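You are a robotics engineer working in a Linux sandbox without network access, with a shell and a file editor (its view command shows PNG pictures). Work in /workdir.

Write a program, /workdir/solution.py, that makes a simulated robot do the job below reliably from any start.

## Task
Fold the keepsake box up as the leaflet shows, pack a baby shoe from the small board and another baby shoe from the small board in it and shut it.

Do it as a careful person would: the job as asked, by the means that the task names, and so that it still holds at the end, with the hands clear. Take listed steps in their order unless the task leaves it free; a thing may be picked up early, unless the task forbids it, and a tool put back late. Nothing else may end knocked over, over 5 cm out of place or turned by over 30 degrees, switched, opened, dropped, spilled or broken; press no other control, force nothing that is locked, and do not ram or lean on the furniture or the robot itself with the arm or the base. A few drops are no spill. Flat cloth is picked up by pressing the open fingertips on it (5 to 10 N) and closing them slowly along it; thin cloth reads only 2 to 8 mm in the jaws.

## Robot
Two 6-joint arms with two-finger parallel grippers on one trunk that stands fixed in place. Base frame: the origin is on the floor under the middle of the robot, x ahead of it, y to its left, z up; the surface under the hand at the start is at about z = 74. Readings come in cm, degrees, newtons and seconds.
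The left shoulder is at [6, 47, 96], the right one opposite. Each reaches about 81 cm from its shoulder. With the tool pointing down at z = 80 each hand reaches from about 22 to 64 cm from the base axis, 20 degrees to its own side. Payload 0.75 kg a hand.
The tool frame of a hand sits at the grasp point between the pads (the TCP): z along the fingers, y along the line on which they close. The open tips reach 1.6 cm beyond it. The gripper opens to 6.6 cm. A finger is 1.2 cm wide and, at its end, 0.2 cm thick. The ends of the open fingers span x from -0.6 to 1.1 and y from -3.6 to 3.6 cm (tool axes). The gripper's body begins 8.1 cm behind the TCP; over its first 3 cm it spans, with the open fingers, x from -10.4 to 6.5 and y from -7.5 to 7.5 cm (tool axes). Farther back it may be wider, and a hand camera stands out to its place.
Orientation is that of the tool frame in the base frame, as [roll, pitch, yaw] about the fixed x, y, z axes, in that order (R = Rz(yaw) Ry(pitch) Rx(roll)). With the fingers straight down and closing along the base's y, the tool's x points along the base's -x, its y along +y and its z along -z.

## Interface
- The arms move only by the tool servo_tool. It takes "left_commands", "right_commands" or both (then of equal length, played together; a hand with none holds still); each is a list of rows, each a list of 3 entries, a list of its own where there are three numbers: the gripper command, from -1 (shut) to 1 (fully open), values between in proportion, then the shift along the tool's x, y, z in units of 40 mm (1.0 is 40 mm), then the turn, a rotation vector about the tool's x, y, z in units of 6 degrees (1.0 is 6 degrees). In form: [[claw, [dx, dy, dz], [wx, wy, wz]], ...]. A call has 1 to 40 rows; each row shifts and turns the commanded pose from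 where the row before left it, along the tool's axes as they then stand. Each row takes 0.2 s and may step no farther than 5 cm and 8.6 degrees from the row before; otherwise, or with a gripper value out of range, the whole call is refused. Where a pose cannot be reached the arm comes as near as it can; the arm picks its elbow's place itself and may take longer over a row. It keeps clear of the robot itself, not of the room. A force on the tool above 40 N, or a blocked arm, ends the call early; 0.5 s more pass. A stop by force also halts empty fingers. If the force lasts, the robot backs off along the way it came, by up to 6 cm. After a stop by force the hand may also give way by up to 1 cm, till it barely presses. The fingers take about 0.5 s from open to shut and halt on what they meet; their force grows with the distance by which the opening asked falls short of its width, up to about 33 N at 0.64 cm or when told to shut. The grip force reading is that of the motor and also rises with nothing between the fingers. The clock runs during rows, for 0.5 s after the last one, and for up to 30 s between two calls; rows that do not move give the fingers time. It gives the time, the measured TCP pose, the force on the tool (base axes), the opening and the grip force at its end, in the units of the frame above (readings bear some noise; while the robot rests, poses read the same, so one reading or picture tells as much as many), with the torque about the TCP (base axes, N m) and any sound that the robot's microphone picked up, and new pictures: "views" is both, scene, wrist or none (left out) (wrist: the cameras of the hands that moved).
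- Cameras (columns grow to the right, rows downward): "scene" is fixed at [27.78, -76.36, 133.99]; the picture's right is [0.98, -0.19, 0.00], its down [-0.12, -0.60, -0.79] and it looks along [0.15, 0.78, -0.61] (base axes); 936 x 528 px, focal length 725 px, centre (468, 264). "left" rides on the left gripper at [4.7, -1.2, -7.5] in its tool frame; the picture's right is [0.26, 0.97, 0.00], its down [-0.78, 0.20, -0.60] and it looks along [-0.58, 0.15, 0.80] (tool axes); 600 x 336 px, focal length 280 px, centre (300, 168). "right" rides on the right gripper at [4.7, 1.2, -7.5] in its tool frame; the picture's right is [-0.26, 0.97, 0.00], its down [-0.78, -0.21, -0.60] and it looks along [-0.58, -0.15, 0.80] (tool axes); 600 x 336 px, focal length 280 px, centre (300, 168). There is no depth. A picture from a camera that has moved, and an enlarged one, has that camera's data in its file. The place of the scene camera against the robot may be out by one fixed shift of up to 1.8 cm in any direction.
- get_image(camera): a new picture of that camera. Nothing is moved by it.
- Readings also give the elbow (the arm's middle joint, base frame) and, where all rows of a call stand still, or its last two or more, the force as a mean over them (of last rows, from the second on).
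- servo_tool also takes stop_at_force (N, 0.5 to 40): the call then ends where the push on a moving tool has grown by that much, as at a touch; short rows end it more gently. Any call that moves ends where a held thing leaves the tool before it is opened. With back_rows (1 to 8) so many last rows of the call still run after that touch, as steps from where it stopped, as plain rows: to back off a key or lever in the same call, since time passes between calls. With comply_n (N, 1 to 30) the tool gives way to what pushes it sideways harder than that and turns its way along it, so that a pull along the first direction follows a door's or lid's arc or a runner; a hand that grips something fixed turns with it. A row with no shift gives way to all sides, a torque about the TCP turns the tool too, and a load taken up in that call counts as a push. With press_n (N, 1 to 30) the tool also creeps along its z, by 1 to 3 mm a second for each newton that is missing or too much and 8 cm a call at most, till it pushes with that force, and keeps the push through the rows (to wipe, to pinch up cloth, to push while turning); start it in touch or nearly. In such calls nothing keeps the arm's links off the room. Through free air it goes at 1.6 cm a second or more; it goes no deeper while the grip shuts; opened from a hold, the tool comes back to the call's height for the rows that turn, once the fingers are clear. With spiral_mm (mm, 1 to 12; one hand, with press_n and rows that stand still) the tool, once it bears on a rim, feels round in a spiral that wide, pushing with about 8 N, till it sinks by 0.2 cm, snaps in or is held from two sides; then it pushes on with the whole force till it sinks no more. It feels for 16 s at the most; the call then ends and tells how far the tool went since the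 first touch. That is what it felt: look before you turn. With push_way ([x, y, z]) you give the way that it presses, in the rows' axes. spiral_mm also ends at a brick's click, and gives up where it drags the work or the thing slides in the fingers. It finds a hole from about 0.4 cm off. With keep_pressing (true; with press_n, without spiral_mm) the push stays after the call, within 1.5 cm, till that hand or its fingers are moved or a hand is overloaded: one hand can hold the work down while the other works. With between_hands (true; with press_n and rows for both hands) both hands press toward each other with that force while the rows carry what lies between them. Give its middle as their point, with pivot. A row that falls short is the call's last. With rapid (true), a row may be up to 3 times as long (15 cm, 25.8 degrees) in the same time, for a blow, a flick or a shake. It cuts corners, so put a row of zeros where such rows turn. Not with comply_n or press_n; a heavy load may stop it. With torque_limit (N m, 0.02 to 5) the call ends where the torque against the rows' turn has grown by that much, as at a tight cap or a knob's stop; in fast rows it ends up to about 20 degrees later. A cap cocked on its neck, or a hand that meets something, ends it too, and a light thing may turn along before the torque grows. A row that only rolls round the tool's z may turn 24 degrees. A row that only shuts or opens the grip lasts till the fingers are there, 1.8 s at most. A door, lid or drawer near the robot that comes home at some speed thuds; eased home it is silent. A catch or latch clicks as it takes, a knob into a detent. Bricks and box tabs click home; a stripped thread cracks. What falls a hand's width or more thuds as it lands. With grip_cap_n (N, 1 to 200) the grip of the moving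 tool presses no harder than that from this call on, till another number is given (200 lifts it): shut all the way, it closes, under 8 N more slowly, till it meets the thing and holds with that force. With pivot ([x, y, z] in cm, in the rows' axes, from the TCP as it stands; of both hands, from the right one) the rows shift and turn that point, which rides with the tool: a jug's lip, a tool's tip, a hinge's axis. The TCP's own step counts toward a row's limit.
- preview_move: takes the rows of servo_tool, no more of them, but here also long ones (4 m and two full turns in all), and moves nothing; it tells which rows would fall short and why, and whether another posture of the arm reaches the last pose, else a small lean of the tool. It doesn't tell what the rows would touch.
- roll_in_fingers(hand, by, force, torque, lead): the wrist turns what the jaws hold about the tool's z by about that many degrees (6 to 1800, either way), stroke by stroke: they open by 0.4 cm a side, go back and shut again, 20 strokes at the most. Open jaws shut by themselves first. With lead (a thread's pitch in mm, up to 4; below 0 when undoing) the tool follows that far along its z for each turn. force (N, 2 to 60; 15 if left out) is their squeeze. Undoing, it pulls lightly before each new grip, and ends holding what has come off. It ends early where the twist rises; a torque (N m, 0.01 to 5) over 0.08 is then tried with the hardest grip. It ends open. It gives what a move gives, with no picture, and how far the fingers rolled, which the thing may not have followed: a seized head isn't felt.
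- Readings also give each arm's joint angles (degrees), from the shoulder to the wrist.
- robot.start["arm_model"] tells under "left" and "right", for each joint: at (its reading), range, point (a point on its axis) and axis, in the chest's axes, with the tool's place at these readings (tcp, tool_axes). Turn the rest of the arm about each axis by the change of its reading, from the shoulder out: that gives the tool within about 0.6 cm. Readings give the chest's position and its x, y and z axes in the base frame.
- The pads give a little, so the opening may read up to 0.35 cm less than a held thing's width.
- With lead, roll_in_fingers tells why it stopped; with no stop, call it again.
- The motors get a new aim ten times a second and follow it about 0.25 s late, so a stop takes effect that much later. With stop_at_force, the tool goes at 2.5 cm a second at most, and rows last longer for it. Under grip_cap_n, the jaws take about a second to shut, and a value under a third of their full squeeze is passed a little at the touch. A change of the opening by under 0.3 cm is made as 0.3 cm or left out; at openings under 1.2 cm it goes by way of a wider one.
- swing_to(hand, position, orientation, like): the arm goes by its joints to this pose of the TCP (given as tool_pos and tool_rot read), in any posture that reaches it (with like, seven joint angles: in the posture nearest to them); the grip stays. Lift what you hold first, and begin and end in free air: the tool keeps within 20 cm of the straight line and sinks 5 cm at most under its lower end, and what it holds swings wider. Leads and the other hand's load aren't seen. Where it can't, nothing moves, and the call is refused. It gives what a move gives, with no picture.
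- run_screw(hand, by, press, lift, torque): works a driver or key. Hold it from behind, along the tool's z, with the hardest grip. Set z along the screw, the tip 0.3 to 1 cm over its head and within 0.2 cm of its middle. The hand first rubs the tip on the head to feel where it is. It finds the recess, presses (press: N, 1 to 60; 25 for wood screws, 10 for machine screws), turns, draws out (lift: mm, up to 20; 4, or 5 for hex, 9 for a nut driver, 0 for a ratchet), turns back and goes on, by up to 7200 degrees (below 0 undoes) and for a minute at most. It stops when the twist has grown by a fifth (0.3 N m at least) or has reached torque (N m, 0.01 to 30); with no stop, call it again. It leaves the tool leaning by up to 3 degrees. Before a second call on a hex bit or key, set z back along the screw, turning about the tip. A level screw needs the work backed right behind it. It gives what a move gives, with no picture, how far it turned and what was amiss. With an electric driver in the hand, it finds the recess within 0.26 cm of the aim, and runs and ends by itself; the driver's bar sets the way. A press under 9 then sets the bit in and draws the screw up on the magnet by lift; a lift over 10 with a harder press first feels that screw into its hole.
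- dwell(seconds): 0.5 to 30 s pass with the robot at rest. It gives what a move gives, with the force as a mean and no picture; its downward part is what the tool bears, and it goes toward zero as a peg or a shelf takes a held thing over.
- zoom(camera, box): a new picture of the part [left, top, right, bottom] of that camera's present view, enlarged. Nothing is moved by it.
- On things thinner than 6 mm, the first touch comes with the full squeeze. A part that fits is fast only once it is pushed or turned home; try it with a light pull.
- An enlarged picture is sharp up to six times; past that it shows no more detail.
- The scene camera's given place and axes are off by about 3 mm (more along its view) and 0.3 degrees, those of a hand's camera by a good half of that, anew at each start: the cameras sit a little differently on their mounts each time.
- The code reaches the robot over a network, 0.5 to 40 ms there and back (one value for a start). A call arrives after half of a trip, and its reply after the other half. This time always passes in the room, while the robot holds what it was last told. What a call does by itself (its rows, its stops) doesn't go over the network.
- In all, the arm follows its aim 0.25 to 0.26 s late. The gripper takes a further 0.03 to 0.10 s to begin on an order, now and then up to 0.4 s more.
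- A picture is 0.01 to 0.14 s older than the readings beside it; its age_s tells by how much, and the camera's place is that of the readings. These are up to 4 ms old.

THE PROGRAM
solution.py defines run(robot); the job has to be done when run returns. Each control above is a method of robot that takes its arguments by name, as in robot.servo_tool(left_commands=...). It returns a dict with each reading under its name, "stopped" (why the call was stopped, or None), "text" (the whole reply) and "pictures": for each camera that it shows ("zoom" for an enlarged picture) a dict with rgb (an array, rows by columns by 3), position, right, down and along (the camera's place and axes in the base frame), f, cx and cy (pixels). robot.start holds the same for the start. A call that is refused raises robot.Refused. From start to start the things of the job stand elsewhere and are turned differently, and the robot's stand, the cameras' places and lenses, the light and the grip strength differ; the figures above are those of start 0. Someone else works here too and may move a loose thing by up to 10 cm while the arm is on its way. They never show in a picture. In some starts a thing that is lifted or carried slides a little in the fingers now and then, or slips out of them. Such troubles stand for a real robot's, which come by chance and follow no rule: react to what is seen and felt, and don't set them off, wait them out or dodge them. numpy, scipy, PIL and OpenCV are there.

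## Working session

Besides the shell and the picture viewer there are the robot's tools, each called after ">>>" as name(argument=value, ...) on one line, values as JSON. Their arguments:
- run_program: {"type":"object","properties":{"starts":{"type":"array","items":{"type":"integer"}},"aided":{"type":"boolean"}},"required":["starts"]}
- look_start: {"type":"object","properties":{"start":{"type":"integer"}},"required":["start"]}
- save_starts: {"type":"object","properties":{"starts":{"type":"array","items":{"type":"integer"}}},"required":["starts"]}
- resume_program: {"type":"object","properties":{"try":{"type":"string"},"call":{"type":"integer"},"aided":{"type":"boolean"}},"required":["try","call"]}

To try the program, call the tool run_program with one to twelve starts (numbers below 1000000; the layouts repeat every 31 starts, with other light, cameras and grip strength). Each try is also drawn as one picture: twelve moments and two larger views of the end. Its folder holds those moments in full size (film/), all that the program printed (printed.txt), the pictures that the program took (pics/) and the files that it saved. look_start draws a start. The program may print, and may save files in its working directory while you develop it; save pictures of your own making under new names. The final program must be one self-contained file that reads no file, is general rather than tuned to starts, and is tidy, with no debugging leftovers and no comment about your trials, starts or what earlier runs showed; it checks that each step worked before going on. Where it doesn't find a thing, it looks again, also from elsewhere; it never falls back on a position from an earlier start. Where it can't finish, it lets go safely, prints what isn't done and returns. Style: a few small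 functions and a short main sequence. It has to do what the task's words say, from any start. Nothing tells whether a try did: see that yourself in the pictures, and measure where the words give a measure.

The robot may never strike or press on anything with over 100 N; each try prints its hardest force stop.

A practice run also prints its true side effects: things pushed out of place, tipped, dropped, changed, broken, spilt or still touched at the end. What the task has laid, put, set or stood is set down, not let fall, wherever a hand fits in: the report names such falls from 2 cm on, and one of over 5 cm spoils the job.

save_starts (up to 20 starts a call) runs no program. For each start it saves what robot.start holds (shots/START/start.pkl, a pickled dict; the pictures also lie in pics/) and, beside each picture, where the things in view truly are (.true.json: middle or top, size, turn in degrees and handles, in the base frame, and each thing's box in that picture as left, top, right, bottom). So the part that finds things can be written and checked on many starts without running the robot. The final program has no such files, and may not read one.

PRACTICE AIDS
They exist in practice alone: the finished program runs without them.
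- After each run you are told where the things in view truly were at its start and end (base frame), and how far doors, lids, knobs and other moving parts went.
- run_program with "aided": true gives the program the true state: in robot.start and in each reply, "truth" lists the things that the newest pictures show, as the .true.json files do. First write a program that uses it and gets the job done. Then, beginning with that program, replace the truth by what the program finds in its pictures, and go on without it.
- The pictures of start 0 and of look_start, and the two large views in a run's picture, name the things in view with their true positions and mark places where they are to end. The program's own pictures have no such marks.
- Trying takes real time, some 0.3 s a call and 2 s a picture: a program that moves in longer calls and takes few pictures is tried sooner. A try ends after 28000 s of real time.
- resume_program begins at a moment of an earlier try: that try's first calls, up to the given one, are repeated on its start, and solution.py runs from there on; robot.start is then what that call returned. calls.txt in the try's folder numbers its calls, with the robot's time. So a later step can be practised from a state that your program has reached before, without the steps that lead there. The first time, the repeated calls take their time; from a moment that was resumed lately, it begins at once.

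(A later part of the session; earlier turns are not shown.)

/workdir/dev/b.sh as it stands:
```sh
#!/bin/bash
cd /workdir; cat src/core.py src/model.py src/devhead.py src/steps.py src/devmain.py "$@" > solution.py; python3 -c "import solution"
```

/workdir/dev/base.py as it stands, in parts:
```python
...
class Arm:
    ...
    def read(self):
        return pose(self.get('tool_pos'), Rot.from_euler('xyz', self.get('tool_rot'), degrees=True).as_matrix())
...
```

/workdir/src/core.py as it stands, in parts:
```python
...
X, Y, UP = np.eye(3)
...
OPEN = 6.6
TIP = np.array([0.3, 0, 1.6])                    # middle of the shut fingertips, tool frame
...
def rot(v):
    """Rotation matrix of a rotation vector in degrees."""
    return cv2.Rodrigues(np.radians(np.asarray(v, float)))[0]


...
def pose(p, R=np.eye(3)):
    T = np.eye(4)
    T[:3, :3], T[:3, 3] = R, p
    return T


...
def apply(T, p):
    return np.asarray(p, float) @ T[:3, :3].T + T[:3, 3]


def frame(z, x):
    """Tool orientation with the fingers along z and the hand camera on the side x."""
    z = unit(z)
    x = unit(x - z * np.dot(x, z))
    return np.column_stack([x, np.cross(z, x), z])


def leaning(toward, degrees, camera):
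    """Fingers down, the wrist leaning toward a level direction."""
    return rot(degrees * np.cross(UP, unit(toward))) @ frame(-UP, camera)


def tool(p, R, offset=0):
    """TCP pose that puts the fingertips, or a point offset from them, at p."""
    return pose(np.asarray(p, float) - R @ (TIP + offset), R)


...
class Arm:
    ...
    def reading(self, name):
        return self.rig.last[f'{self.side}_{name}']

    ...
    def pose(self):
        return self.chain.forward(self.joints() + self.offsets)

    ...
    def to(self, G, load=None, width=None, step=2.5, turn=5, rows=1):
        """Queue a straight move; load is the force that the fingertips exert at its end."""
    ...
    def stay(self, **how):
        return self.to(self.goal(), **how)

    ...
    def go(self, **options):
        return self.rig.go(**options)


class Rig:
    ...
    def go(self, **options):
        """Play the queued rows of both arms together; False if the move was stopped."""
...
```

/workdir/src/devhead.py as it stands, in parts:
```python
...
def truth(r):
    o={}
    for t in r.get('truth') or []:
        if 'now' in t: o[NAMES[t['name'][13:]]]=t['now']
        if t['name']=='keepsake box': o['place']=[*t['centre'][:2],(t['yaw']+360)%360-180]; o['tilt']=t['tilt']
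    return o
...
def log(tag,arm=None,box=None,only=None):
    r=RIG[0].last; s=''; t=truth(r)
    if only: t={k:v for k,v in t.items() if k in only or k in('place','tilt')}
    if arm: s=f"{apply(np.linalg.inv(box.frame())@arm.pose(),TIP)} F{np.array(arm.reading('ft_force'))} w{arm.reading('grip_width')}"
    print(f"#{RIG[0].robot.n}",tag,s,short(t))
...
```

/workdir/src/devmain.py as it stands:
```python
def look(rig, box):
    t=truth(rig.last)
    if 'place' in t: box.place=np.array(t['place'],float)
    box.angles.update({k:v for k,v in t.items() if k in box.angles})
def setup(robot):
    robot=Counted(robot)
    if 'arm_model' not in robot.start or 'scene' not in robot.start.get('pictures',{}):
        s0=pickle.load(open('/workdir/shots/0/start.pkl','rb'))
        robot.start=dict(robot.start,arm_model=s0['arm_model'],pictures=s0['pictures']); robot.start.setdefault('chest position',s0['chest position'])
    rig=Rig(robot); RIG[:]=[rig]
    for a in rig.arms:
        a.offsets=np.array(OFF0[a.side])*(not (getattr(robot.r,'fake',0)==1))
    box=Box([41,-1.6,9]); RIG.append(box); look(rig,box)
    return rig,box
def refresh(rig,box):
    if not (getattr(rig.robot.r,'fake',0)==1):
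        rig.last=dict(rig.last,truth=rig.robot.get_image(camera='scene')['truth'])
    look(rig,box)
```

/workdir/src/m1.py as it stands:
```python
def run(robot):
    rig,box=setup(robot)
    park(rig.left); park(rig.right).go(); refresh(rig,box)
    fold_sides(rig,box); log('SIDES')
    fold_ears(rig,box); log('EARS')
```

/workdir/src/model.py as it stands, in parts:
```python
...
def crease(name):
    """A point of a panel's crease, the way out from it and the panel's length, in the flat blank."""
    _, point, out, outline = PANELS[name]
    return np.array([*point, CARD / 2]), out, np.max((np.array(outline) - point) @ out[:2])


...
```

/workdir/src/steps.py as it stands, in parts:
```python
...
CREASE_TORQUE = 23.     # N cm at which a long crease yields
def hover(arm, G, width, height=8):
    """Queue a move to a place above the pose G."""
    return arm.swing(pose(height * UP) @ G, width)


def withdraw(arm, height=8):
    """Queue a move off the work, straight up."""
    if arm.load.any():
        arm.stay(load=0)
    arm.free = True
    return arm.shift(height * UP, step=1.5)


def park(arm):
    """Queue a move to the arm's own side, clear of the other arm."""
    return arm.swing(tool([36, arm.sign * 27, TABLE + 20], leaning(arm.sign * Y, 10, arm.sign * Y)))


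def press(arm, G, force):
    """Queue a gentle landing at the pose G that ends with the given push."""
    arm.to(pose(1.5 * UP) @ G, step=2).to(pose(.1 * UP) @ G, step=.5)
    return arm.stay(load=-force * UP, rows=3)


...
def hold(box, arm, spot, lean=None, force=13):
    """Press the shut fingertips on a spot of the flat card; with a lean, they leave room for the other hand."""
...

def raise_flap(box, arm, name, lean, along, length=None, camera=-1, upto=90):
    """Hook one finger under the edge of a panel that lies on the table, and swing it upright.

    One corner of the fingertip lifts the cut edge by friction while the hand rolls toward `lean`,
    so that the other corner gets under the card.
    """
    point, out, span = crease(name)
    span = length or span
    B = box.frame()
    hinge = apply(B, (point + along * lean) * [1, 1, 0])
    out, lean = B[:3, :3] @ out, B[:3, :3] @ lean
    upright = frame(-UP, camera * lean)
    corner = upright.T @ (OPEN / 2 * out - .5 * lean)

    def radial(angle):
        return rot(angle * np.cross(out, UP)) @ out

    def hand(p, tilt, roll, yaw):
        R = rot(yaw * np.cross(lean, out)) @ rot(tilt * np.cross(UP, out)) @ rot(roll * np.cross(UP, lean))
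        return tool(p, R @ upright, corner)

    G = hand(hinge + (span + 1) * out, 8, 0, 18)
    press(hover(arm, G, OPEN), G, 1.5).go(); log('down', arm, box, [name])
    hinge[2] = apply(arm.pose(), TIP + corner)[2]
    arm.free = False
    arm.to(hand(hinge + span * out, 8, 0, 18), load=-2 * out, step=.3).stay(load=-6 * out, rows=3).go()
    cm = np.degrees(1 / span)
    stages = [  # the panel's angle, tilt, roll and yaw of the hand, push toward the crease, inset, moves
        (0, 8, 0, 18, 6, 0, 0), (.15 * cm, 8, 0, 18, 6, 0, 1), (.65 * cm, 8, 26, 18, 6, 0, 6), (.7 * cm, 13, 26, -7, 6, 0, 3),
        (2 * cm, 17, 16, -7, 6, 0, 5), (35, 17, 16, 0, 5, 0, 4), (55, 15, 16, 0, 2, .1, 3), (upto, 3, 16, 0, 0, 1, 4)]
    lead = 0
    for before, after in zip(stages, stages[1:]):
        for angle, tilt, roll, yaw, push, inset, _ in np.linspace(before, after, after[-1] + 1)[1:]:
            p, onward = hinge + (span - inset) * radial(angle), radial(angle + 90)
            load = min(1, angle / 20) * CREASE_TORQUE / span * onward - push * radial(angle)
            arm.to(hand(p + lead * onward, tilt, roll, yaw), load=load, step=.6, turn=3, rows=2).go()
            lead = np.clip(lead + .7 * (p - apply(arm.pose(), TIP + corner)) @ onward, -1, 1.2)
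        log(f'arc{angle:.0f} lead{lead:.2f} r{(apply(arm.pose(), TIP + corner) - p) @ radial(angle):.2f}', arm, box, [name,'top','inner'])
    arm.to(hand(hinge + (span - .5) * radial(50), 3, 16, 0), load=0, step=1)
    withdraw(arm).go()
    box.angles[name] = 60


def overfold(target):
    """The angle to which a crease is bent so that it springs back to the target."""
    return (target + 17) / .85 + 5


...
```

```bash
cd /workdir; python3 - <<'E'
s=open('src/steps.py').read()
a=s.index('def raise_flap'); b=s.index('def overfold')
new='''def raise_flap(box, arm, name, lean, along, length=None, camera=-1, upto=90):
    """Walk one fingertip under the edge of a panel that lies on the table, and swing the panel upright.

    One corner of the fingertip lifts the cut edge by friction while the hand rolls toward `lean`,
    so that the other corner gets under the card.
    """
    point, out, span = crease(name)
    span = length or span
    B = box.frame()
    hinge = apply(B, (point + along * lean) * [1, 1, 0])
    out, lean = B[:3, :3] @ out, B[:3, :3] @ lean
    upright = frame(-UP, camera * lean)
    finger = upright.T @ (OPEN / 2 * out)

    def radial(angle):
        return rot(angle * np.cross(out, UP)) @ out

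    def tip(T):
        return apply(T, TIP + finger) - abs(T[2, 0]) / 2 * UP

    def hand(p, tilt, roll, yaw):
        R = rot(yaw * np.cross(lean, out)) @ rot(tilt * np.cross(UP, out)) @ rot(roll * np.cross(UP, lean)) @ upright
        return pose(p - tip(pose(0, R)), R)

    G = hand(hinge + (span + 1) * out, 4, 0, 11)
    press(hover(arm, G, OPEN), G, 1.5).go(); log('down', arm, box, [name])
    hinge[2] = tip(arm.pose())[2]
    arm.free = False
    arm.to(hand(hinge + span * out, 4, 0, 11), load=-2 * out, step=.3).stay(load=-8 * out, rows=3).go()
    mm = np.degrees(.1 / span)
    stages = [  # the panel's angle, tilt, roll and yaw of the hand, push toward the crease, inset, moves
        (0, 4, 0, 11, 8, 0, 0), (.6 * mm, 4, 0, 11, 8, 0, 1), (1.1 * mm, 4, 24, 11, 8, 0, 5),
        (1.1 * mm, 10, 24, -9, 8, 0, 2), (1.1 * mm, 10, 4, -9, 8, 0, 4), (1.1 * mm, 10, 4, 11, 8, 0, 2),
        (1.1 * mm, 14, 24, 11, 8, 0, 4), (2.5 * mm, 14, 24, 0, 8, 0, 2), (20 * mm, 17, 16, 0, 6, 0, 4),
        (35, 17, 16, 0, 5, 0, 3), (55, 15, 16, 0, 2, .1, 3), (upto, 3, 16, 0, 0, 1, 4)]
    lead = 0
    for before, after in zip(stages, stages[1:]):
        for angle, tilt, roll, yaw, push, inset, _ in np.linspace(before, after, after[-1] + 1)[1:]:
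            p, onward = hinge + (span - inset) * radial(angle), radial(angle + 90)
            load = min(1, angle / 20) * CREASE_TORQUE / span * onward - push * radial(angle)
            arm.to(hand(p + lead * onward, tilt, roll, yaw), load=load, step=.6, turn=3, rows=2).go()
            lead = np.clip(lead + .7 * (p - tip(arm.pose())) @ onward, -1, 1.2)
        if angle>2.4*mm: log(f'arc{angle:.0f} lead{lead:.2f} r{(tip(arm.pose()) - p) @ radial(angle):.2f}', arm, box, [name,'top','inner'])
    arm.to(hand(hinge + (span - .5) * radial(50), 3, 16, 0), load=0, step=1)
    withdraw(arm).go()
    box.angles[name] = 60


'''
open('src/steps.py','w').write(s[:a]+new+s[b:])
E
dev/b.sh src/m1.py; python3 dev/fake.py 0 2>&1 | cut -c1-170 | tail -30
```

```text
!! 25 raise_flap:441<fold_sides:543 hands 1.9 L.cam R.rail row0/4
!! 26 raise_flap:441<fold_sides:543 hands 2.3 L.cam R.rail row0/4; right rail leaflet -0.2
!! 27 raise_flap:441<fold_sides:543 right rail leaflet -0.3
!! 28 raise_flap:441<fold_sides:543 right finger1 leaflet -1.0
!! 29 raise_flap:441<fold_sides:543 right finger1 leaflet -1.5
!! 30 raise_flap:441<fold_sides:543 right finger1 leaflet -2.0
!! 31 raise_flap:441<fold_sides:543 right finger1 leaflet -1.6
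!! 32 raise_flap:441<fold_sides:543 right finger1 leaflet -1.0
!! 33 raise_flap:441<fold_sides:543 right finger1 leaflet -0.7
!! 34 raise_flap:441<fold_sides:543 right rail leaflet -0.1
!! 35 raise_flap:441<fold_sides:543 right rail leaflet -0.5
!! 37 raise_flap:441<fold_sides:543 right rail leaflet -0.3
!! 41 raise_flap:441<fold_sides:543 hands 2.3 L.cam R.finger-1 row0/2
!! 42 raise_flap:441<fold_sides:543 hands 2.2 L.cam R.finger-1 row1/2
!! 43 raise_flap:441<fold_sides:543 hands 1.8 L.cam R.finger-1 row1/2
!! 44 raise_flap:441<fold_sides:543 hands 1.8 L.cam R.finger-1 row0/2
!! 45 raise_flap:441<fold_sides:543 hands 1.9 L.cam R.finger-1 row0/2
!! 46 raise_flap:441<fold_sides:543 hands 2.0 L.cam R.finger-1 row0/2
!! 47 raise_flap:445<fold_sides:543 hands 1.7 L.cam R.finger-1 row4/9
!! 48 fold_sides:544 hands 1.5 L.cam R.finger-1 row7/40
!! 60 slide:392<drag:535<fold_sides:547 left pitch 15
!! 61 slide:392<drag:535<fold_sides:547 left pitch 14
!! 62 drag:536<fold_sides:547 left pitch 12
!! 65 raise_flap:426<fold_sides:549 hands 2.3 L.cam R.rail row35/40
!! 66 raise_flap:429<fold_sides:549 hands 1.7 L.cam R.rail row7/9
!! 67 raise_flap:441<fold_sides:549 hands 1.8 L.cam R.rail row0/2
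!! 68 raise_flap:441<fold_sides:549 hands 2.2 L.cam R.rail row0/2
!! 100 raise_flap:441<fold_sides:549 hands 2.5 L.finger-1 R.cam row1/2
!! 135 crease_to:471<fold_ear:489<fold_ears:562 left reach 58.3
calls 144 time 313.2000000000002 #144 EARS   None
```

>>> run_program(starts=[0], aided=true)

```text
start 0: the program crashed; ended at 306 s after 146 calls; force stops 1, the hardest at 42 N; side effects: keepsake front is still touched; picture: runs/032_start0/film.png
truly, at the start (base frame, cm): keepsake box middle [41.0, -1.6, 74.1], turned -171.0 degrees; baby shoe middle [44.2, 27.9, 76.2], turned -68.0 degrees; keepsake box inside top [41.0, -1.8, 74.3], turned -171.0 degrees; baby shoe middle [30.9, 23.5, 76.2], turned -73.0 degrees; keepsake box right side middle [30.2, -3.4, 74.1], turned to -0.0 degrees (shut 90.0, open 0.0); keepsake box right back ear middle [32.0, -14.0, 74.1], turned to 0.0 degrees (shut 90.0, open 0.0); keepsake box back wall middle [42.8, -12.4, 74.1], turned to -0.0 degrees (shut 90.0, open 0.0); keepsake box right front ear middle [28.5, 7.2, 74.1], turned to -0.0 degrees (shut 90.0, open 0.0); keepsake box right lid wing middle [34.9, -24.6, 74.1], turned to 0.0 degrees (shut 90.0, open 0.0); keepsake box lid middle [44.5, -22.6, 74.1], turned to 0.0 degrees (shut 90.0, open 0.0); keepsake box front wall middle [39.2, 9.2, 74.1], turned to -0.0 degrees (shut 90.0, open 0.0); keepsake box left side middle [51.8, 0.2, 74.1], turned to -0.0 degrees (shut 90.0, open 0.0); keepsake box left back ear middle [53.5, -10.4, 74.1], turned to 0.0 degrees (shut 90.0, open 0.0); keepsake box wall top middle [38.7, 12.2, 74.1], turned to -0.0 degrees (shut 90.0, open 0.0); small board middle [37.5, 25.8, 74.2], turned -71.0 degrees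; keepsake box inner wall middle [38.2, 15.2, 74.1], turned to -0.0 degrees (shut 90.0, open 0.0)
truly, at the end (base frame, cm): keepsake box middle [36.1, -4.8, 74.2], turned 179.0 degrees; baby shoe middle [44.2, 27.9, 76.2], turned -68.0 degrees; keepsake box inside top [36.1, -5.0, 74.3], turned 179.0 degrees; baby shoe middle [30.9, 23.5, 76.2], turned -73.0 degrees; keepsake box front wall middle [36.2, 6.1, 74.1], turned to 0.2 degrees (shut 90.0, open 0.0); keepsake box wall top middle [36.3, 9.2, 74.1], turned to 0.7 degrees (shut 90.0, open 0.0); keepsake box right back ear middle [26.5, -15.4, 76.7], turned to 0.0 degrees (shut 90.0, open 0.0); keepsake box inner wall middle [36.3, 12.3, 74.2], turned to -0.0 degrees (shut 90.0, open 0.0); keepsake box right front ear middle [26.9, 6.1, 76.6], turned to 0.1 degrees (shut 90.0, open 0.0); keepsake box left front ear middle [45.7, 5.8, 76.5], turned to 0.0 degrees (shut 90.0, open 0.0); keepsake box back wall middle [35.9, -15.7, 74.2], turned to -0.4 degrees (shut 90.0, open 0.0); keepsake box right lid wing middle [25.9, -26.3, 74.2], turned to 0.3 degrees (shut 90.0, open 0.0); keepsake box right side middle [26.7, -4.6, 76.7], turned to 63.7 degrees (shut 90.0, open 0.0); keepsake box lid middle [35.7, -26.1, 74.2], turned to -0.1 degrees (shut 90.0, open 0.0); keepsake box left side middle [45.5, -4.9, 76.6], turned to 61.3 degrees (shut 90.0, open 0.0); keepsake box left back ear middle [43.1, -14.1, 77.9], turned to 61.3 degrees (shut 90.0, open 0.0)
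truly, parts that move: keepsake box right side turns from 90 (shut) to 0 (open) degrees: -0 at the start, -0 to 125.9 on the way, 63.7 at the end; keepsake box right back ear turns from 90 (shut) to 0 (open) degrees: 0 at the start, 0 to 0.1 on the way, 0 at the end; keepsake box back wall turns from 90 (shut) to 0 (open) degrees: -0 at the start, -0.4 to 0.1 on the way, -0.4 at the end; keepsake box right front ear turns from 90 (shut) to 0 (open) degrees: -0 at the start, -0 to 0.1 on the way, 0.1 at the end; keepsake box right lid wing turns from 90 (shut) to 0 (open) degrees: 0 at the start, 0 to 0.3 on the way, 0.3 at the end; keepsake box lid turns from 90 (shut) to 0 (open) degrees: 0 at the start, -0.1 to 0.1 on the way, -0.1 at the end; keepsake box front wall turns from 90 (shut) to 0 (open) degrees: -0 at the start, -0.1 to 0.2 on the way, 0.2 at the end; keepsake box left side turns from 90 (shut) to 0 (open) degrees: -0 at the start, -0 to 126.5 on the way, 61.3 at the end
 -9.9, -12.0]
#114 arc90 lead-0.11 r-0.50 [-4.8  2.3  4.3] F[-6.4  4.7  1.3] w6.61 nw=86 [41.7, -9.9, -12.0]
#119 around [-11.1  -0.4   2.1] F[0.7 0.2 2.1] w6.61 nw=41 [41.7, -9.9, -12.0]
#120 clamp [-7.6  0.6  3.8] F[-3.4 -4.8 16.7] w0.72 nw=64 [44.3, -9.8, -13.0]
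#121 peak126 [-5.3  0.5  3.4] F[ 3.6 -1.4 11.6] w0.19 nw=126 [42.4, -9.3, -11.0]
#122 open [-8.   0.4  3.4] F[-0.1  1.1  0.2] w2.96 nw=64 [43.1, -9.4, -12.0]
#123 rest [-8.3  0.1 10.5] F[ 0.5  0.9 -1.1] w2.96 nw=64 [43.1, -9.4, -12.0]
#124 SIDES  nw=64 fw=62 [43.1, -9.4, -12.0]
#131 slid   [36.9, -5.4, -1.0]
#135 slid   [36.0, -4.8, -1.0]
#138 around [  9.3 -11.4   1.9] F[-5.2 -3.2  7.2] w6.54  [36.0, -4.8, -1.0]
#139 clamp [  9.2 -11.1   2.2] F[2.6 0.8 0.5] w0.19  [36.1, -4.8, -1.0]
#140 peak123 [ 6.8 -6.1  3.5] F[-4.6 -5.6  3.5] w0.19 fbe=123 [36.1, -4.8, -1.0]
#141 open [ 6.4 -8.2  3.7] F[ 3.9  3.4 -0.3] w3.0 fbe=65 [36.1, -4.8, -1.0]
#142 rest [ 6.3 -8.3 11.7] F[ 1.   0.3 -1.8] w3.0 fbe=61 [36.1, -4.8, -1.0]
SHORT 144 right hand out of reach, approached as far as the arm can: row 8 (row 8: the arm would meet the robot's body; short by 0.3 cm and 0.0 degrees)
#145 around [ -9.  -11.2   5.4] F[0.9 0.4 0.5] w6.61  [36.1, -4.8, -1.0]
SHORT 146 right hand out of reach, approached as far as the arm can: row 1 (row 1: the arm would meet the robot's body; short by 0.4 cm and 0.0 degrees)
#146 clamp [ -9.  -11.2   5.3] F[-0.2  0.7  0.4] w5.81  [36.1, -4.8, -1.0]
Traceback (most recent call last):
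  File "solution.py", line 600, in run
    fold_ears(rig,box); log('EARS')
    ~~~~~~~~~^^^^^^^^^
  File "solution.py", line 562, in fold_ears
    fold_ear(box, arm, side, end)
    ~~~~~~~~^^^^^^^^^^^^^^^^^^^^^
  File "solution.py", line 489, in fold_ear
    crease_to(box, arm, f'{side} {end} ear', 83, (s * 10.5, e * 11.2), -s * X - .2 * (s > 0) * e * Y, s * e * Y)
    ~~~~~~~~~^^^^^^^^^^^^^^^^^^^^^^^^^^^^^^^^^^^^^^^^^^^^^^^^^^^^^^^^^^^^^^^^^^^^^^^^^^^^^^^^^^^^^^^^^^^^^^^^^^^
  File "solution.py", line 470, in crease_to
    arm.to(box.frame(name, angle) @ grip, turn=6)
    ~~~~~~^^^^^^^^^^^^^^^^^^^^^^^^^^^^^^^^^^^^^^^
  File "solution.py", line 182, in to
    raise Failure(f'the {self.side} hand cannot reach {np.round(G[:3, 3])}')
<run_path>.Failure: the right hand cannot reach [ 27. -16.  78.]
```

```bash
cd /workdir; cat runs/032_start0/printed.txt | cut -c1-170 | head -50
```

```text
#9 slid  top=1 [36.5, -8.7, 5.0]
#13 slid  top=1 [36.2, -9.0, 4.0]
#17 slid  top=1 [35.9, -9.1, 2.0]
#20 down [11.4 -2.7  0.4] F[-3.3 -3.  13.5] w6.5  [36.1, -9.4, 2.0]
#41 arc3 lead0.63 r-0.33 [10.1 -2.2  1.3] F[10.5  3.1 -4. ] w6.61 fw=10 top=1 [35.9, -9.5, 1.0]
#45 arc21 lead0.82 r-0.52 [ 9.6 -2.3  3.1] F[ 1.3 -4.1 -1.5] w6.61 fw=27 top=1 [35.9, -9.5, 1.0]
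#48 arc35 lead0.50 r-0.61 [ 8.9 -2.3  4.1] F[ 8.9  2.  -2.3] w6.61 fw=40 top=1 [35.9, -9.5, 1.0]
#51 arc55 lead0.30 r-0.53 [ 7.7 -2.3  5.2] F[ 7.   1.5 -2. ] w6.61 fw=58 top=1 [35.9, -9.5, 1.0]
#55 arc90 lead0.14 r0.09 [ 4.9 -2.2  5. ] F[5.3 2.1 0.5] w6.61 fw=89 top=1 [35.9, -9.5, 1.0]
#60 around [10.9  0.1  2.2] F[0.1 0.6 1.7] w6.61 fw=43 [35.9, -9.5, 1.0]
#61 clamp [8.7 0.2 3.9] F[1.4 0.  7.5] w0.61 fw=70 [34.9, -9.3, 1.0]
#62 peak126 [7.  0.7 3.4] F[-3.1 -1.7 10. ] w0.19 fw=126 [37.1, -8.6, 0.0]
#63 open [ 8.4 -0.   2.7] F[-2.7 -3.4  0.3] w2.96 fw=63 [35.2, -9.3, 2.0]
#64 rest [ 8.5 -0.  10.6] F[ 0.7  0.1 -1.4] w2.96 fw=63 [35.2, -9.3, 2.0]
STOP 67 stopped in row 4 (left hand): the force on the tool passed its limit at 42 N (the readings are from after the stop); the commanded pose is now the mea
#70 slid  fw=62 [39.1, -8.5, -4.0]
#75 slid  fw=62 [41.2, -9.9, -11.0]
#79 down [-11.5   3.1   0.2] F[-2.   5.8 14.9] w6.57  [41.3, -9.8, -11.0]
#100 arc3 lead0.50 r-0.64 [-9.8  2.7  1.1] F[-6.4  1.7 -1.3] w6.61 nw=8 [41.6, -9.9, -12.0]
#104 arc21 lead0.47 r-0.77 [-9.3  2.9  3.1] F[-6.6  5.3 -1. ] w6.61 nw=27 [41.7, -9.9, -12.0]
#107 arc35 lead0.62 r-0.77 [-9.   2.8  3.6] F[-5.   1.4 -3.3] w6.61 nw=34 [41.7, -9.9, -12.0]
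#110 arc55 lead0.31 r-0.70 [-7.5  2.6  4.9] F[-6.8  6.3  0.3] w6.61 nw=56 [41.7, -9.9, -12.0]
#114 arc90 lead-0.11 r-0.50 [-4.8  2.3  4.3] F[-6.4  4.7  1.3] w6.61 nw=86 [41.7, -9.9, -12.0]
#119 around [-11.1  -0.4   2.1] F[0.7 0.2 2.1] w6.61 nw=41 [41.7, -9.9, -12.0]
#120 clamp [-7.6  0.6  3.8] F[-3.4 -4.8 16.7] w0.72 nw=64 [44.3, -9.8, -13.0]
#121 peak126 [-5.3  0.5  3.4] F[ 3.6 -1.4 11.6] w0.19 nw=126 [42.4, -9.3, -11.0]
#122 open [-8.   0.4  3.4] F[-0.1  1.1  0.2] w2.96 nw=64 [43.1, -9.4, -12.0]
#123 rest [-8.3  0.1 10.5] F[ 0.5  0.9 -1.1] w2.96 nw=64 [43.1, -9.4, -12.0]
#124 SIDES  nw=64 fw=62 [43.1, -9.4, -12.0]
#131 slid   [36.9, -5.4, -1.0]
#135 slid   [36.0, -4.8, -1.0]
#138 around [  9.3 -11.4   1.9] F[-5.2 -3.2  7.2] w6.54  [36.0, -4.8, -1.0]
#139 clamp [  9.2 -11.1   2.2] F[2.6 0.8 0.5] w0.19  [36.1, -4.8, -1.0]
#140 peak123 [ 6.8 -6.1  3.5] F[-4.6 -5.6  3.5] w0.19 fbe=123 [36.1, -4.8, -1.0]
#141 open [ 6.4 -8.2  3.7] F[ 3.9  3.4 -0.3] w3.0 fbe=65 [36.1, -4.8, -1.0]
#142 rest [ 6.3 -8.3 11.7] F[ 1.   0.3 -1.8] w3.0 fbe=61 [36.1, -4.8, -1.0]
SHORT 144 right hand out of reach, approached as far as the arm can: row 8 (row 8: the arm would meet the robot's body; short by 0.3 cm and 0.0 degrees)
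#145 around [ -9.  -11.2   5.4] F[0.9 0.4 0.5] w6.61  [36.1, -4.8, -1.0]
SHORT 146 right hand out of reach, approached as far as the arm can: row 1 (row 1: the arm would meet the robot's body; short by 0.4 cm and 0.0 degrees)
#146 clamp [ -9.  -11.2   5.3] F[-0.2  0.7  0.4] w5.81  [36.1, -4.8, -1.0]
Traceback (most recent call last):
  File "solution.py", line 600, in run
    fold_ears(rig,box); log('EARS')
    ~~~~~~~~~^^^^^^^^^
  File "solution.py", line 562, in fold_ears
    fold_ear(box, arm, side, end)
```

```bash
cd /workdir; grep -n "" runs/032_start0/calls.txt | sed -n '55,66p' | cut -c1-150; cat > src/x4.py <<'E'
def run(robot):
    rig,box=setup(robot); left,right=rig.arms; arm=right; name='far wall'
    refresh(rig,box)
    hold(box,left,(-2,10),25).go()
    for peak,wait in ((110,0),(110,3),(110,10),(110,30),(126,0),(126,10),(145,0),(145,10)):
        look(rig,box)
        point,out,span=crease(name)
        grip=tool(point+(span-2.6)*out,frame(-out,-Y))
        start=box.angles[name]
        J=box.frame(name,start)@grip
        if peak==110 and wait==0: hover(arm,box.frame(name,80)@grip,OPEN,5).go()
        arm.to(pose(.5*UP)@J,width=4).go(); arm.free=False
        arm.to(J,width=0,rows=4).go()
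        for a in np.linspace(start,peak,12)[1:]: arm.to(box.frame(name,a)@grip,turn=7)
        arm.go(); p0=truth(rig.last)[name]
        if wait: rig.last=rig.robot.dwell(seconds=wait)
        p1=truth(rig.last)[name]
        for a in np.linspace(peak,start+8,12)[1:]: arm.to(box.frame(name,a)@grip,turn=7)
        arm.stay(width=4,rows=3).go(); r0=truth(rig.last)[name]
        rig.last=rig.robot.dwell(seconds=3)
        print(peak,wait,p0,p1,'rest',r0,truth(rig.last)[name],truth(rig.last)['place'])
E
dev/b.sh src/x4.py
```

```text
55:55 98.5 s servo_tool
56:56 101.1 s servo_tool
57:57 109.7 s servo_tool
58:58 110.4 s servo_tool
59:59 118.1 s servo_tool
60:60 118.9 s servo_tool
61:61 121.4 s servo_tool
62:62 123.6 s servo_tool
63:63 126.7 s servo_tool
64:64 128.4 s servo_tool
65:65 130.6 s servo_tool
66:66 135.5 s servo_tool
```

>>> resume_program(try="runs/032_start0", call=64, aided=true)

```text
start 0: the program crashed; ended at 139 s after 4 calls; force stops 0; side effects: keepsake front is still touched; picture: runs/033_start0/film.png
truly, at the start (base frame, cm): keepsake box middle [41.0, -1.6, 74.1], turned -171.0 degrees; baby shoe middle [44.2, 27.9, 76.2], turned -68.0 degrees; keepsake box inside top [41.0, -1.8, 74.3], turned -171.0 degrees; baby shoe middle [30.9, 23.5, 76.2], turned -73.0 degrees; keepsake box right side middle [30.2, -3.4, 74.1], turned to -0.0 degrees (shut 90.0, open 0.0); keepsake box right back ear middle [32.0, -14.0, 74.1], turned to 0.0 degrees (shut 90.0, open 0.0); keepsake box back wall middle [42.8, -12.4, 74.1], turned to -0.0 degrees (shut 90.0, open 0.0); keepsake box right front ear middle [28.5, 7.2, 74.1], turned to -0.0 degrees (shut 90.0, open 0.0); keepsake box right lid wing middle [34.9, -24.6,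 74.1], turned to 0.0 degrees (shut 90.0, open 0.0); keepsake box lid middle [44.5, -22.6, 74.1], turned to 0.0 degrees (shut 90.0, open 0.0); keepsake box front wall middle [39.2, 9.2, 74.1], turned to -0.0 degrees (shut 90.0, open 0.0); keepsake box left side middle [51.8, 0.2, 74.1], turned to -0.0 degrees (shut 90.0, open 0.0); keepsake box left back ear middle [53.5, -10.4, 74.1], turned to 0.0 degrees (shut 90.0, open 0.0); keepsake box wall top middle [38.7, 12.2, 74.1], turned to -0.0 degrees (shut 90.0, open 0.0); small board middle [37.5, 25.8, 74.2], turned -71.0 degrees; keepsake box inner wall middle [38.2, 15.2, 74.1], turned to -0.0 degrees (shut 90.0, open 0.0)
truly, at the end (base frame, cm): keepsake box middle [35.3, -9.7, 74.2], turned -178.0 degrees; baby shoe middle [44.2, 27.9, 76.2], turned -68.0 degrees; keepsake box inside top [35.3, -9.8, 74.3], turned -178.0 degrees; baby shoe middle [30.9, 23.5, 76.2], turned -73.0 degrees; keepsake box front wall middle [34.9, 1.3, 74.1], turned to -0.0 degrees (shut 90.0, open 0.0); keepsake box wall top middle [34.8, 4.3, 74.1], turned to 0.9 degrees (shut 90.0, open 0.0); keepsake box inner wall middle [34.7, 7.4, 74.2], turned to -0.0 degrees (shut 90.0, open 0.0); keepsake box left side middle [44.7, -9.3, 76.6], turned to 63.0 degrees (shut 90.0, open 0.0); keepsake box right front ear middle [24.0, 0.7, 74.2], turned to 0.1 degrees (shut 90.0, open 0.0); keepsake box left front ear middle [44.3, 1.4, 76.6], turned to 0.1 degrees (shut 90.0, open 0.0); keepsake box left back ear middle [45.1, -20.1, 76.6], turned to 0.0 degrees (shut 90.0, open 0.0); keepsake box right side middle [24.4, -10.1, 74.2], turned to 0.2 degrees (shut 90.0, open 0.0); keepsake box back wall middle [35.8, -20.6, 74.2], turned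 to -0.0 degrees (shut 90.0, open 0.0); keepsake box right back ear middle [24.9, -20.8, 74.2], turned to 0.1 degrees (shut 90.0, open 0.0); keepsake box left lid wing middle [46.0, -30.9, 74.2], turned to 0.2 degrees (shut 90.0, open 0.0); small board middle [37.5, 25.8, 74.2], turned -71.0 degrees
truly, parts that move: keepsake box right side turns from 90 (shut) to 0 (open) degrees: -0 at the start, -0 to 0.2 on the way, 0.2 at the end; keepsake box right back ear turns from 90 (shut) to 0 (open) degrees: 0 at the start, 0 to 0.1 on the way, 0.1 at the end; keepsake box back wall turns from 90 (shut) to 0 (open) degrees: -0 at the start, -0.1 to -0 on the way, -0 at the end; keepsake box right front ear turns from 90 (shut) to 0 (open) degrees: -0 at the start, -0 to 0.1 on the way, 0.1 at the end; keepsake box right lid wing turns from 90 (shut) to 0 (open) degrees: 0 at the start, 0 to 0.3 on the way, 0.3 at the end; keepsake box lid turns from 90 (shut) to 0 (open) degrees: 0 at the start, 0 to 0.1 on the way, -0 at the end; keepsake box front wall turns from 90 (shut) to 0 (open) degrees: -0 at the start, -0.1 to -0 on the way, -0 at the end; keepsake box left side turns from 90 (shut) to 0 (open) degrees: -0 at the start, -0 to 126.5 on the way, 63 at the end
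Traceback (most recent call last):
  File "solution.py", line 607, in run
    arm.to(pose(.5*UP)@J,width=4).go(); arm.free=False
    ~~~~~~^^^^^^^^^^^^^^^^^^^^^^^
  File "solution.py", line 182, in to
    raise Failure(f'the {self.side} hand cannot reach {np.round(G[:3, 3])}')
<run_path>.Failure: the right hand cannot reach [45. -9. 79.]
```

```bash
cd /workdir; cat > src/x4.py <<'E'
def run(robot):
    rig,box=setup(robot); left,right=rig.arms; arm=right; name='far wall'
    refresh(rig,box)
    hold(box,left,(-2,10),25).go()
    first=1
    for peak,wait in ((110,0),(110,3),(110,10),(110,30),(126,0),(126,10),(145,0),(145,10)):
        look(rig,box)
        point,out,span=crease(name)
        grip=tool(point+(span-2.6)*out,frame(-out,-Y))
        start=90
        J=box.frame(name,start)@grip
        if first: hover(arm,J,OPEN,5).go(); first=0
        arm.to(J,width=OPEN).go(); arm.free=False
        arm.to(J,width=0,rows=6).go()
        for a in np.linspace(start,peak,8)[1:]: arm.to(box.frame(name,a)@grip,turn=7)
        arm.go(); p0=truth(rig.last)[name]
        if wait: rig.last=rig.robot.dwell(seconds=wait)
        p1=truth(rig.last)[name]
        for a in np.linspace(peak,88,8)[1:]: arm.to(box.frame(name,a)@grip,turn=7)
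        arm.stay(width=OPEN,rows=5).go(); r0=truth(rig.last)[name]
        rig.last=rig.robot.dwell(seconds=3)
        print(peak,wait,p0,p1,'rest',r0,truth(rig.last)[name],truth(rig.last)['place'])
E
dev/b.sh src/x4.py
```

```text
(no output)
```

>>> resume_program(try="runs/032_start0", call=64, aided=true)

```text
start 0: the program ran to its end; ended at 301 s after 49 calls; force stops 0; side effects: keepsake front is still touched; keepsake left side is still touched; picture: runs/034_start0/film.png
truly, at the start (base frame, cm): keepsake box middle [41.0, -1.6, 74.1], turned -171.0 degrees; baby shoe middle [44.2, 27.9, 76.2], turned -68.0 degrees; keepsake box inside top [41.0, -1.8, 74.3], turned -171.0 degrees; baby shoe middle [30.9, 23.5, 76.2], turned -73.0 degrees; keepsake box right side middle [30.2, -3.4, 74.1], turned to -0.0 degrees (shut 90.0, open 0.0); keepsake box right back ear middle [32.0, -14.0, 74.1], turned to 0.0 degrees (shut 90.0, open 0.0); keepsake box back wall middle [42.8, -12.4, 74.1], turned to -0.0 degrees (shut 90.0, open 0.0); keepsake box right front ear middle [28.5, 7.2, 74.1], turned to -0.0 degrees (shut 90.0, open 0.0); keepsake box right lid wing middle [34.9, -24.6, 74.1], turned to 0.0 degrees (shut 90.0, open 0.0); keepsake box lid middle [44.5, -22.6, 74.1], turned to 0.0 degrees (shut 90.0, open 0.0); keepsake box front wall middle [39.2, 9.2, 74.1], turned to -0.0 degrees (shut 90.0, open 0.0); keepsake box left side middle [51.8, 0.2, 74.1], turned to -0.0 degrees (shut 90.0, open 0.0); keepsake box left back ear middle [53.5, -10.4, 74.1], turned to 0.0 degrees (shut 90.0, open 0.0); keepsake box wall top middle [38.7, 12.2, 74.1], turned to -0.0 degrees (shut 90.0, open 0.0); small board middle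 [37.5, 25.8, 74.2], turned -71.0 degrees; keepsake box inner wall middle [38.2, 15.2, 74.1], turned to -0.0 degrees (shut 90.0, open 0.0)
truly, at the end (base frame, cm): keepsake box middle [36.9, -9.1, 74.6], turned -172.0 degrees; baby shoe middle [44.2, 27.9, 76.2], turned -68.0 degrees; keepsake box inside top [36.9, -9.3, 74.7], turned -172.0 degrees; baby shoe middle [30.9, 23.5, 76.2], turned -73.0 degrees; keepsake box front wall middle [35.5, 1.7, 74.5], turned to 0.4 degrees (shut 90.0, open 0.0); keepsake box left side middle [44.4, -8.1, 77.6], turned to 100.0 degrees (shut 90.0, open 0.0); keepsake box wall top middle [35.1, 4.8, 74.5], turned to 1.2 degrees (shut 90.0, open 0.0); keepsake box inner wall middle [34.7, 7.8, 74.6], turned to -0.0 degrees (shut 90.0, open 0.0); keepsake box right front ear middle [24.7, 0.1, 74.2], turned to 1.2 degrees (shut 90.0, open 0.0); keepsake box left back ear middle [45.8, -18.8, 77.7], turned to 0.0 degrees (shut 90.0, open 0.0); keepsake box back wall middle [38.4, -20.0, 74.7], turned to -0.3 degrees (shut 90.0, open 0.0); keepsake box right side middle [26.1, -10.6, 74.2], turned to 2.3 degrees (shut 90.0, open 0.0); keepsake box right back ear middle [27.5, -21.2, 74.3], turned to 0.0 degrees (shut 90.0, open 0.0); keepsake box left lid wing middle [49.5, -29.3, 75.1], turned to 0.2 degrees (shut 90.0, open 0.0); keepsake box lid middle [39.7, -30.3, 74.7], turned to -0.3 degrees (shut 90.0, open 0.0); small board middle [37.5, 25.8, 74.2], turned -71.0 degrees
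truly, parts that move: keepsake box right side turns from 90 (shut) to 0 (open) degrees: -0 at the start, -0 to 2.3 on the way, 2.3 at the end; keepsake box right back ear turns from 90 (shut) to 0 (open) degrees: 0 at the start, 0 to 0.1 on the way, 0 at the end; keepsake box back wall turns from 90 (shut) to 0 (open) degrees: -0 at the start, -2.8 to -0 on the way, -0.3 at the end; keepsake box right front ear turns from 90 (shut) to 0 (open) degrees: -0 at the start, -0 to 2.4 on the way, 1.2 at the end; keepsake box right lid wing turns from 90 (shut) to 0 (open) degrees: 0 at the start, 0 to 0 on the way, 0 at the end; keepsake box lid turns from 90 (shut) to 0 (open) degrees: 0 at the start, -1.3 to 0.1 on the way, -0.3 at the end; keepsake box front wall turns from 90 (shut) to 0 (open) degrees: -0 at the start, -0.1 to 2.2 on the way, 0.4 at the end; keepsake box left side turns from 90 (shut) to 0 (open) degrees: -0 at the start, -0 to 115.6 on the way, 100 at the end
110 0 109.0 109.0 rest 63.1 63.1 [35.3, -9.6, 2.0]
110 3 108.7 109.0 rest 63.1 63.1 [35.3, -9.6, 2.0]
110 10 109.2 109.5 rest 63.1 63.1 [35.3, -9.6, 2.0]
110 30 108.8 109.4 rest 63.1 63.1 [35.3, -9.6, 2.0]
126 0 115.1 115.1 rest 63.1 63.1 [35.4, -9.6, 2.0]
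126 10 115.6 115.5 rest 63.4 63.4 [35.5, -9.5, 3.0]
145 0 90.9 90.9 rest 63.6 63.6 [36.3, -9.2, 6.0]
STOP 48 stopped in row 3 (right hand): the arm was blocked (hand on the other arm); the commanded pose is now the measured one
145 10 89.0 88.9 rest 99.7 100.0 [36.9, -9.1, 8.0]
```

```bash
cd /workdir; grep -l "arc" runs/*/printed.txt; for r in $(grep -l "arc" runs/*/printed.txt | head -8); do echo $r; grep -E "arc(55|75|88|90)|around|rest|after|free" $r | cut -c1-150 | head -6; done
```

```text
runs/011_start0/printed.txt
runs/012_start0/printed.txt
runs/014_start0/printed.txt
runs/017_start0/printed.txt
runs/018_start0/printed.txt
runs/022_start0/printed.txt
runs/026_start0/printed.txt
runs/027_start0/printed.txt
runs/032_start0/printed.txt
runs/011_start0/printed.txt
runs/012_start0/printed.txt
STOP 36 stopped in row 3 (left hand): the force on the tool passed its limit at 40 N (the readings are from after the stop); the commanded pose is now
runs/014_start0/printed.txt
runs/017_start0/printed.txt
runs/018_start0/printed.txt
runs/022_start0/printed.txt
#36 arc90 [ 3.6 -3.9  3.1] F[ 3.1  1.5 -1.1] w6.61 top=1 [35.6, -9.6, 3.0]
#43 rest [ 8.2  0.  10.1] F[ 1.2  0.3 -1.8] w3.0  [35.7, -9.7, 3.0]
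#64 arc90 [-2.5  4.6  4.1] F[-2.7  4.1  0.4] w6.61 top=1 [40.5, -9.2, -2.0]
#71 rest [-8.3  0.  10.2] F[-0.3  0.6 -2.2] w2.96  [40.5, -9.2, -2.0]
runs/026_start0/printed.txt
#43 arc55 lead0.34 r-0.20 [ 7.8 -2.7  5.2] F[7.5 1.4 0.7] w6.61 fw=54 top=1 [35.6, -9.2, 2.0]
#47 arc90 lead0.02 r-0.10 [ 4.8 -2.6  4.6] F[5.4 1.9 0.7] w6.61 fw=88 top=1 [35.6, -9.2, 2.0]
#54 rest [ 8.4 -0.1 10.3] F[ 0.4 -0.2 -1.5] w3.04 fw=58 [34.3, -8.9, 3.0]
runs/027_start0/printed.txt
#43 arc55 lead-0.11 r-1.28 [ 7.2 -2.1  4.4] F[ 3.7  2.4 -0.9] w6.61 top=1 [36.1, -9.0, 1.0]
#47 arc90 lead-0.79 r-0.88 [ 4.6 -2.2  3.9] F[ 2.3  2.5 -1.9] w6.61 top=1 [36.1, -9.0, 1.0]
#52 around [12.2  0.1  2.5] F[-0.7  0.4  0.4] w6.61  [36.1, -9.0, 1.0]
#56 rest [ 8.3 -0.1 10.2] F[-0.4  0.7 -2. ] w3.0  [36.1, -9.0, 1.0]
STOP 60 stopped in row 4 (left hand): the force on the tool passed its limit at 40 N (the readings are from after the stop); the commanded pose is now
#93 arc55 lead-1.00 r-1.05 [-7.   3.5  4.6] F[-2.4  2.7  0.5] w6.54 top=1 [40.9, -9.9, -10.0]
```

View /workdir/runs/032_start0/film.png

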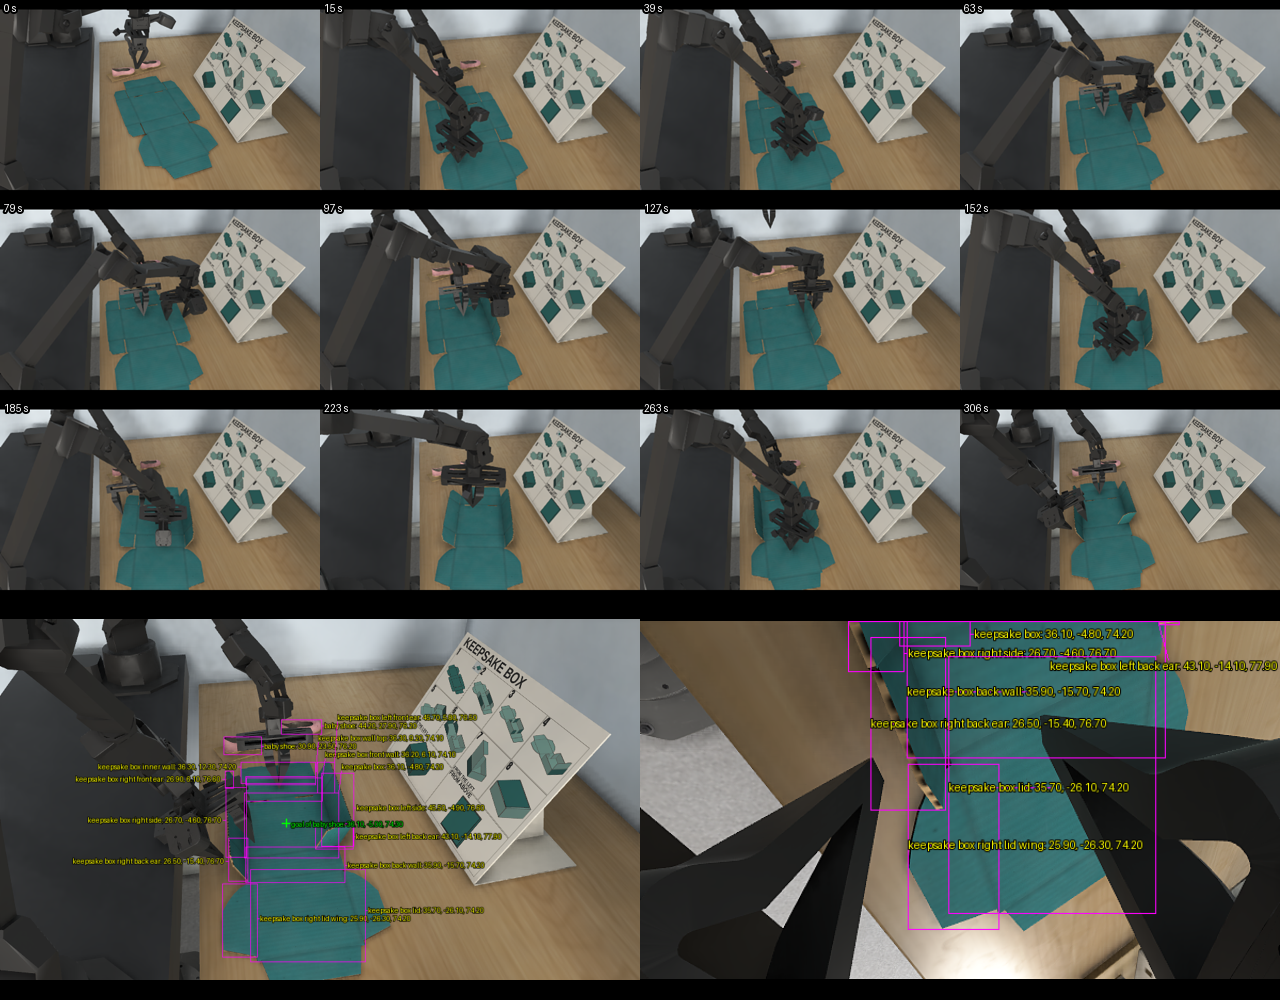

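```bash
cd /workdir; cat > src/x4.py <<'E'
def run(robot):
    rig,box=setup(robot); left,right=rig.arms; arm=right; name='far wall'
    refresh(rig,box); park(right).go()
    hold(box,left,(-3,1.5),30).go()
    first=1
    for peak in (140,155,170,185):
        look(rig,box)
        point,out,span=crease(name); B=box.frame()
        R=rot(8*B[:3,1])@leaning(-B[:3,1],22,B[:3,1])
        def at(a,off=0): return tool(apply(box.frame(name,a),point+4.5*out-2*Y-(.15+off)*UP),R)
        start=box.angles[name]
        if first: hover(arm,at(start,1.5),0,6).go(); first=0
        arm.to(pose(5*UP)@at(start,1.5)).to(at(start,1.5)).go(); arm.free=False
        s=''
        for a in np.linspace(start,peak,10)[1:]:
            n=box.frame(name,a)[:3,2]
            arm.to(at(a,.3*np.sin(np.radians(a))),load=n*min(a-start,.46*a+5)*.8/4.5,step=1).go()
            s+=f'{a:.0f}:{truth(rig.last)[name]:.0f},F{-np.array(arm.reading("ft_force"))@n:.0f} '
        p0=truth(rig.last)[name]
        for a in np.linspace(peak,100,5)[1:]: arm.to(at(a,.3),load=0,step=1)
        arm.to(at(70,1)); withdraw(arm,4).go()
        print(s,'rest',truth(rig.last)[name],truth(rig.last)['place'])
E
dev/b.sh src/x4.py
```

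```text
(no output)
```

>>> resume_program(try="runs/032_start0", call=64, aided=true)

```text
start 0: the program ran to its end; ended at 193 s after 49 calls; force stops 0; side effects: keepsake is still touched; picture: runs/035_start0/film.png
truly, at the start (base frame, cm): keepsake box middle [41.0, -1.6, 74.1], turned -171.0 degrees; baby shoe middle [44.2, 27.9, 76.2], turned -68.0 degrees; keepsake box inside top [41.0, -1.8, 74.3], turned -171.0 degrees; baby shoe middle [30.9, 23.5, 76.2], turned -73.0 degrees; keepsake box right side middle [30.2, -3.4, 74.1], turned to -0.0 degrees (shut 90.0, open 0.0); keepsake box right back ear middle [32.0, -14.0, 74.1], turned to 0.0 degrees (shut 90.0, open 0.0); keepsake box back wall middle [42.8, -12.4, 74.1], turned to -0.0 degrees (shut 90.0, open 0.0); keepsake box right front ear middle [28.5, 7.2, 74.1], turned to -0.0 degrees (shut 90.0, open 0.0); keepsake box right lid wing middle [34.9, -24.6, 74.1], turned to 0.0 degrees (shut 90.0, open 0.0); keepsake box lid middle [44.5, -22.6, 74.1], turned to 0.0 degrees (shut 90.0, open 0.0); keepsake box front wall middle [39.2, 9.2, 74.1], turned to -0.0 degrees (shut 90.0, open 0.0); keepsake box left side middle [51.8, 0.2, 74.1], turned to -0.0 degrees (shut 90.0, open 0.0); keepsake box left back ear middle [53.5, -10.4, 74.1], turned to 0.0 degrees (shut 90.0, open 0.0); keepsake box wall top middle [38.7, 12.2, 74.1], turned to -0.0 degrees (shut 90.0, open 0.0); small board middle [37.5, 25.8, 74.2], turned -71.0 degrees; keepsake box inner wall middle [38.2, 15.2, 74.1], turned to -0.0 degrees (shut 90.0, open 0.0)
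truly, at the end (base frame, cm): keepsake box middle [35.4, -9.6, 74.1], turned -178.0 degrees; baby shoe middle [44.2, 27.9, 76.2], turned -68.0 degrees; keepsake box inside top [35.4, -9.8, 74.3], turned -178.0 degrees; baby shoe middle [30.9, 23.5, 76.2], turned -73.0 degrees; keepsake box left side middle [43.3, -9.3, 76.9], turned to 94.4 degrees (shut 90.0, open 0.0); keepsake box right side middle [24.4, -10.0, 74.2], turned to 0.2 degrees (shut 90.0, open 0.0); keepsake box front wall middle [34.9, 1.3, 74.2], turned to 0.0 degrees (shut 90.0, open 0.0); keepsake box left back ear middle [45.6, -19.2, 77.0], turned to -42.2 degrees (shut 90.0, open 0.0); keepsake box right front ear middle [24.0, 0.7, 74.2], turned to 0.1 degrees (shut 90.0, open 0.0); keepsake box wall top middle [34.8, 4.4, 74.2], turned to 0.8 degrees (shut 90.0, open 0.0); keepsake box back wall middle [35.8, -20.5, 74.2], turned to 0.2 degrees (shut 90.0, open 0.0); keepsake box left front ear middle [44.9, 0.8, 77.0], turned to -42.2 degrees (shut 90.0, open 0.0); keepsake box inner wall middle [34.7, 7.4, 74.2], turned to -0.0 degrees (shut 90.0, open 0.0); keepsake box right back ear middle [24.9, -20.8, 74.2], turned to 0.1 degrees (shut 90.0, open 0.0); keepsake box left lid wing middle [46.0, -30.9, 74.2], turned to 0.2 degrees (shut 90.0, open 0.0); keepsake box lid middle [36.2, -30.9, 74.2], turned to -0.2 degrees (shut 90.0, open 0.0)
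truly, parts that move: keepsake box right side turns from 90 (shut) to 0 (open) degrees: -0 at the start, -0 to 0.2 on the way, 0.2 at the end; keepsake box right back ear turns from 90 (shut) to 0 (open) degrees: 0 at the start, 0 to 0.1 on the way, 0.1 at the end; keepsake box back wall turns from 90 (shut) to 0 (open) degrees: -0 at the start, -0 to 0.2 on the way, 0.2 at the end; keepsake box right front ear turns from 90 (shut) to 0 (open) degrees: -0 at the start, -0 to 0.1 on the way, 0.1 at the end; keepsake box right lid wing turns from 90 (shut) to 0 (open) degrees: 0 at the start, 0 to 0.2 on the way, 0.2 at the end; keepsake box lid turns from 90 (shut) to 0 (open) degrees: 0 at the start, -0.2 to 0 on the way, -0.2 at the end; keepsake box front wall turns from 90 (shut) to 0 (open) degrees: -0 at the start, -0 to -0 on the way, 0 at the end; keepsake box left side turns from 90 (shut) to 0 (open) degrees: -0 at the start, -0 to 161.9 on the way, 94.4 at the end
71:79,F5 80:87,F6 89:96,F5 97:106,F4 106:118,F5 114:131,F5 123:135,F6 131:138,F7 140:142,F12  rest 76.6 [35.4, -9.6, 2.0]
85:88,F4 94:97,F4 103:106,F5 111:121,F5 120:134,F5 129:137,F6 138:141,F10 146:145,F15 155:149,F21  rest 83.3 [35.4, -9.6, 2.0]
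93:94,F4 103:105,F3 112:120,F4 122:134,F4 131:142,F5 141:147,F13 151:152,F15 160:160,F18 170:162,F27  rest 90.7 [35.4, -9.6, 2.0]
101:100,F3 112:114,F3 122:130,F2 133:145,F3 143:152,F8 154:159,F12 164:161,F22 175:162,F33 185:162,F35  rest 94.4 [35.4, -9.6, 2.0]
```

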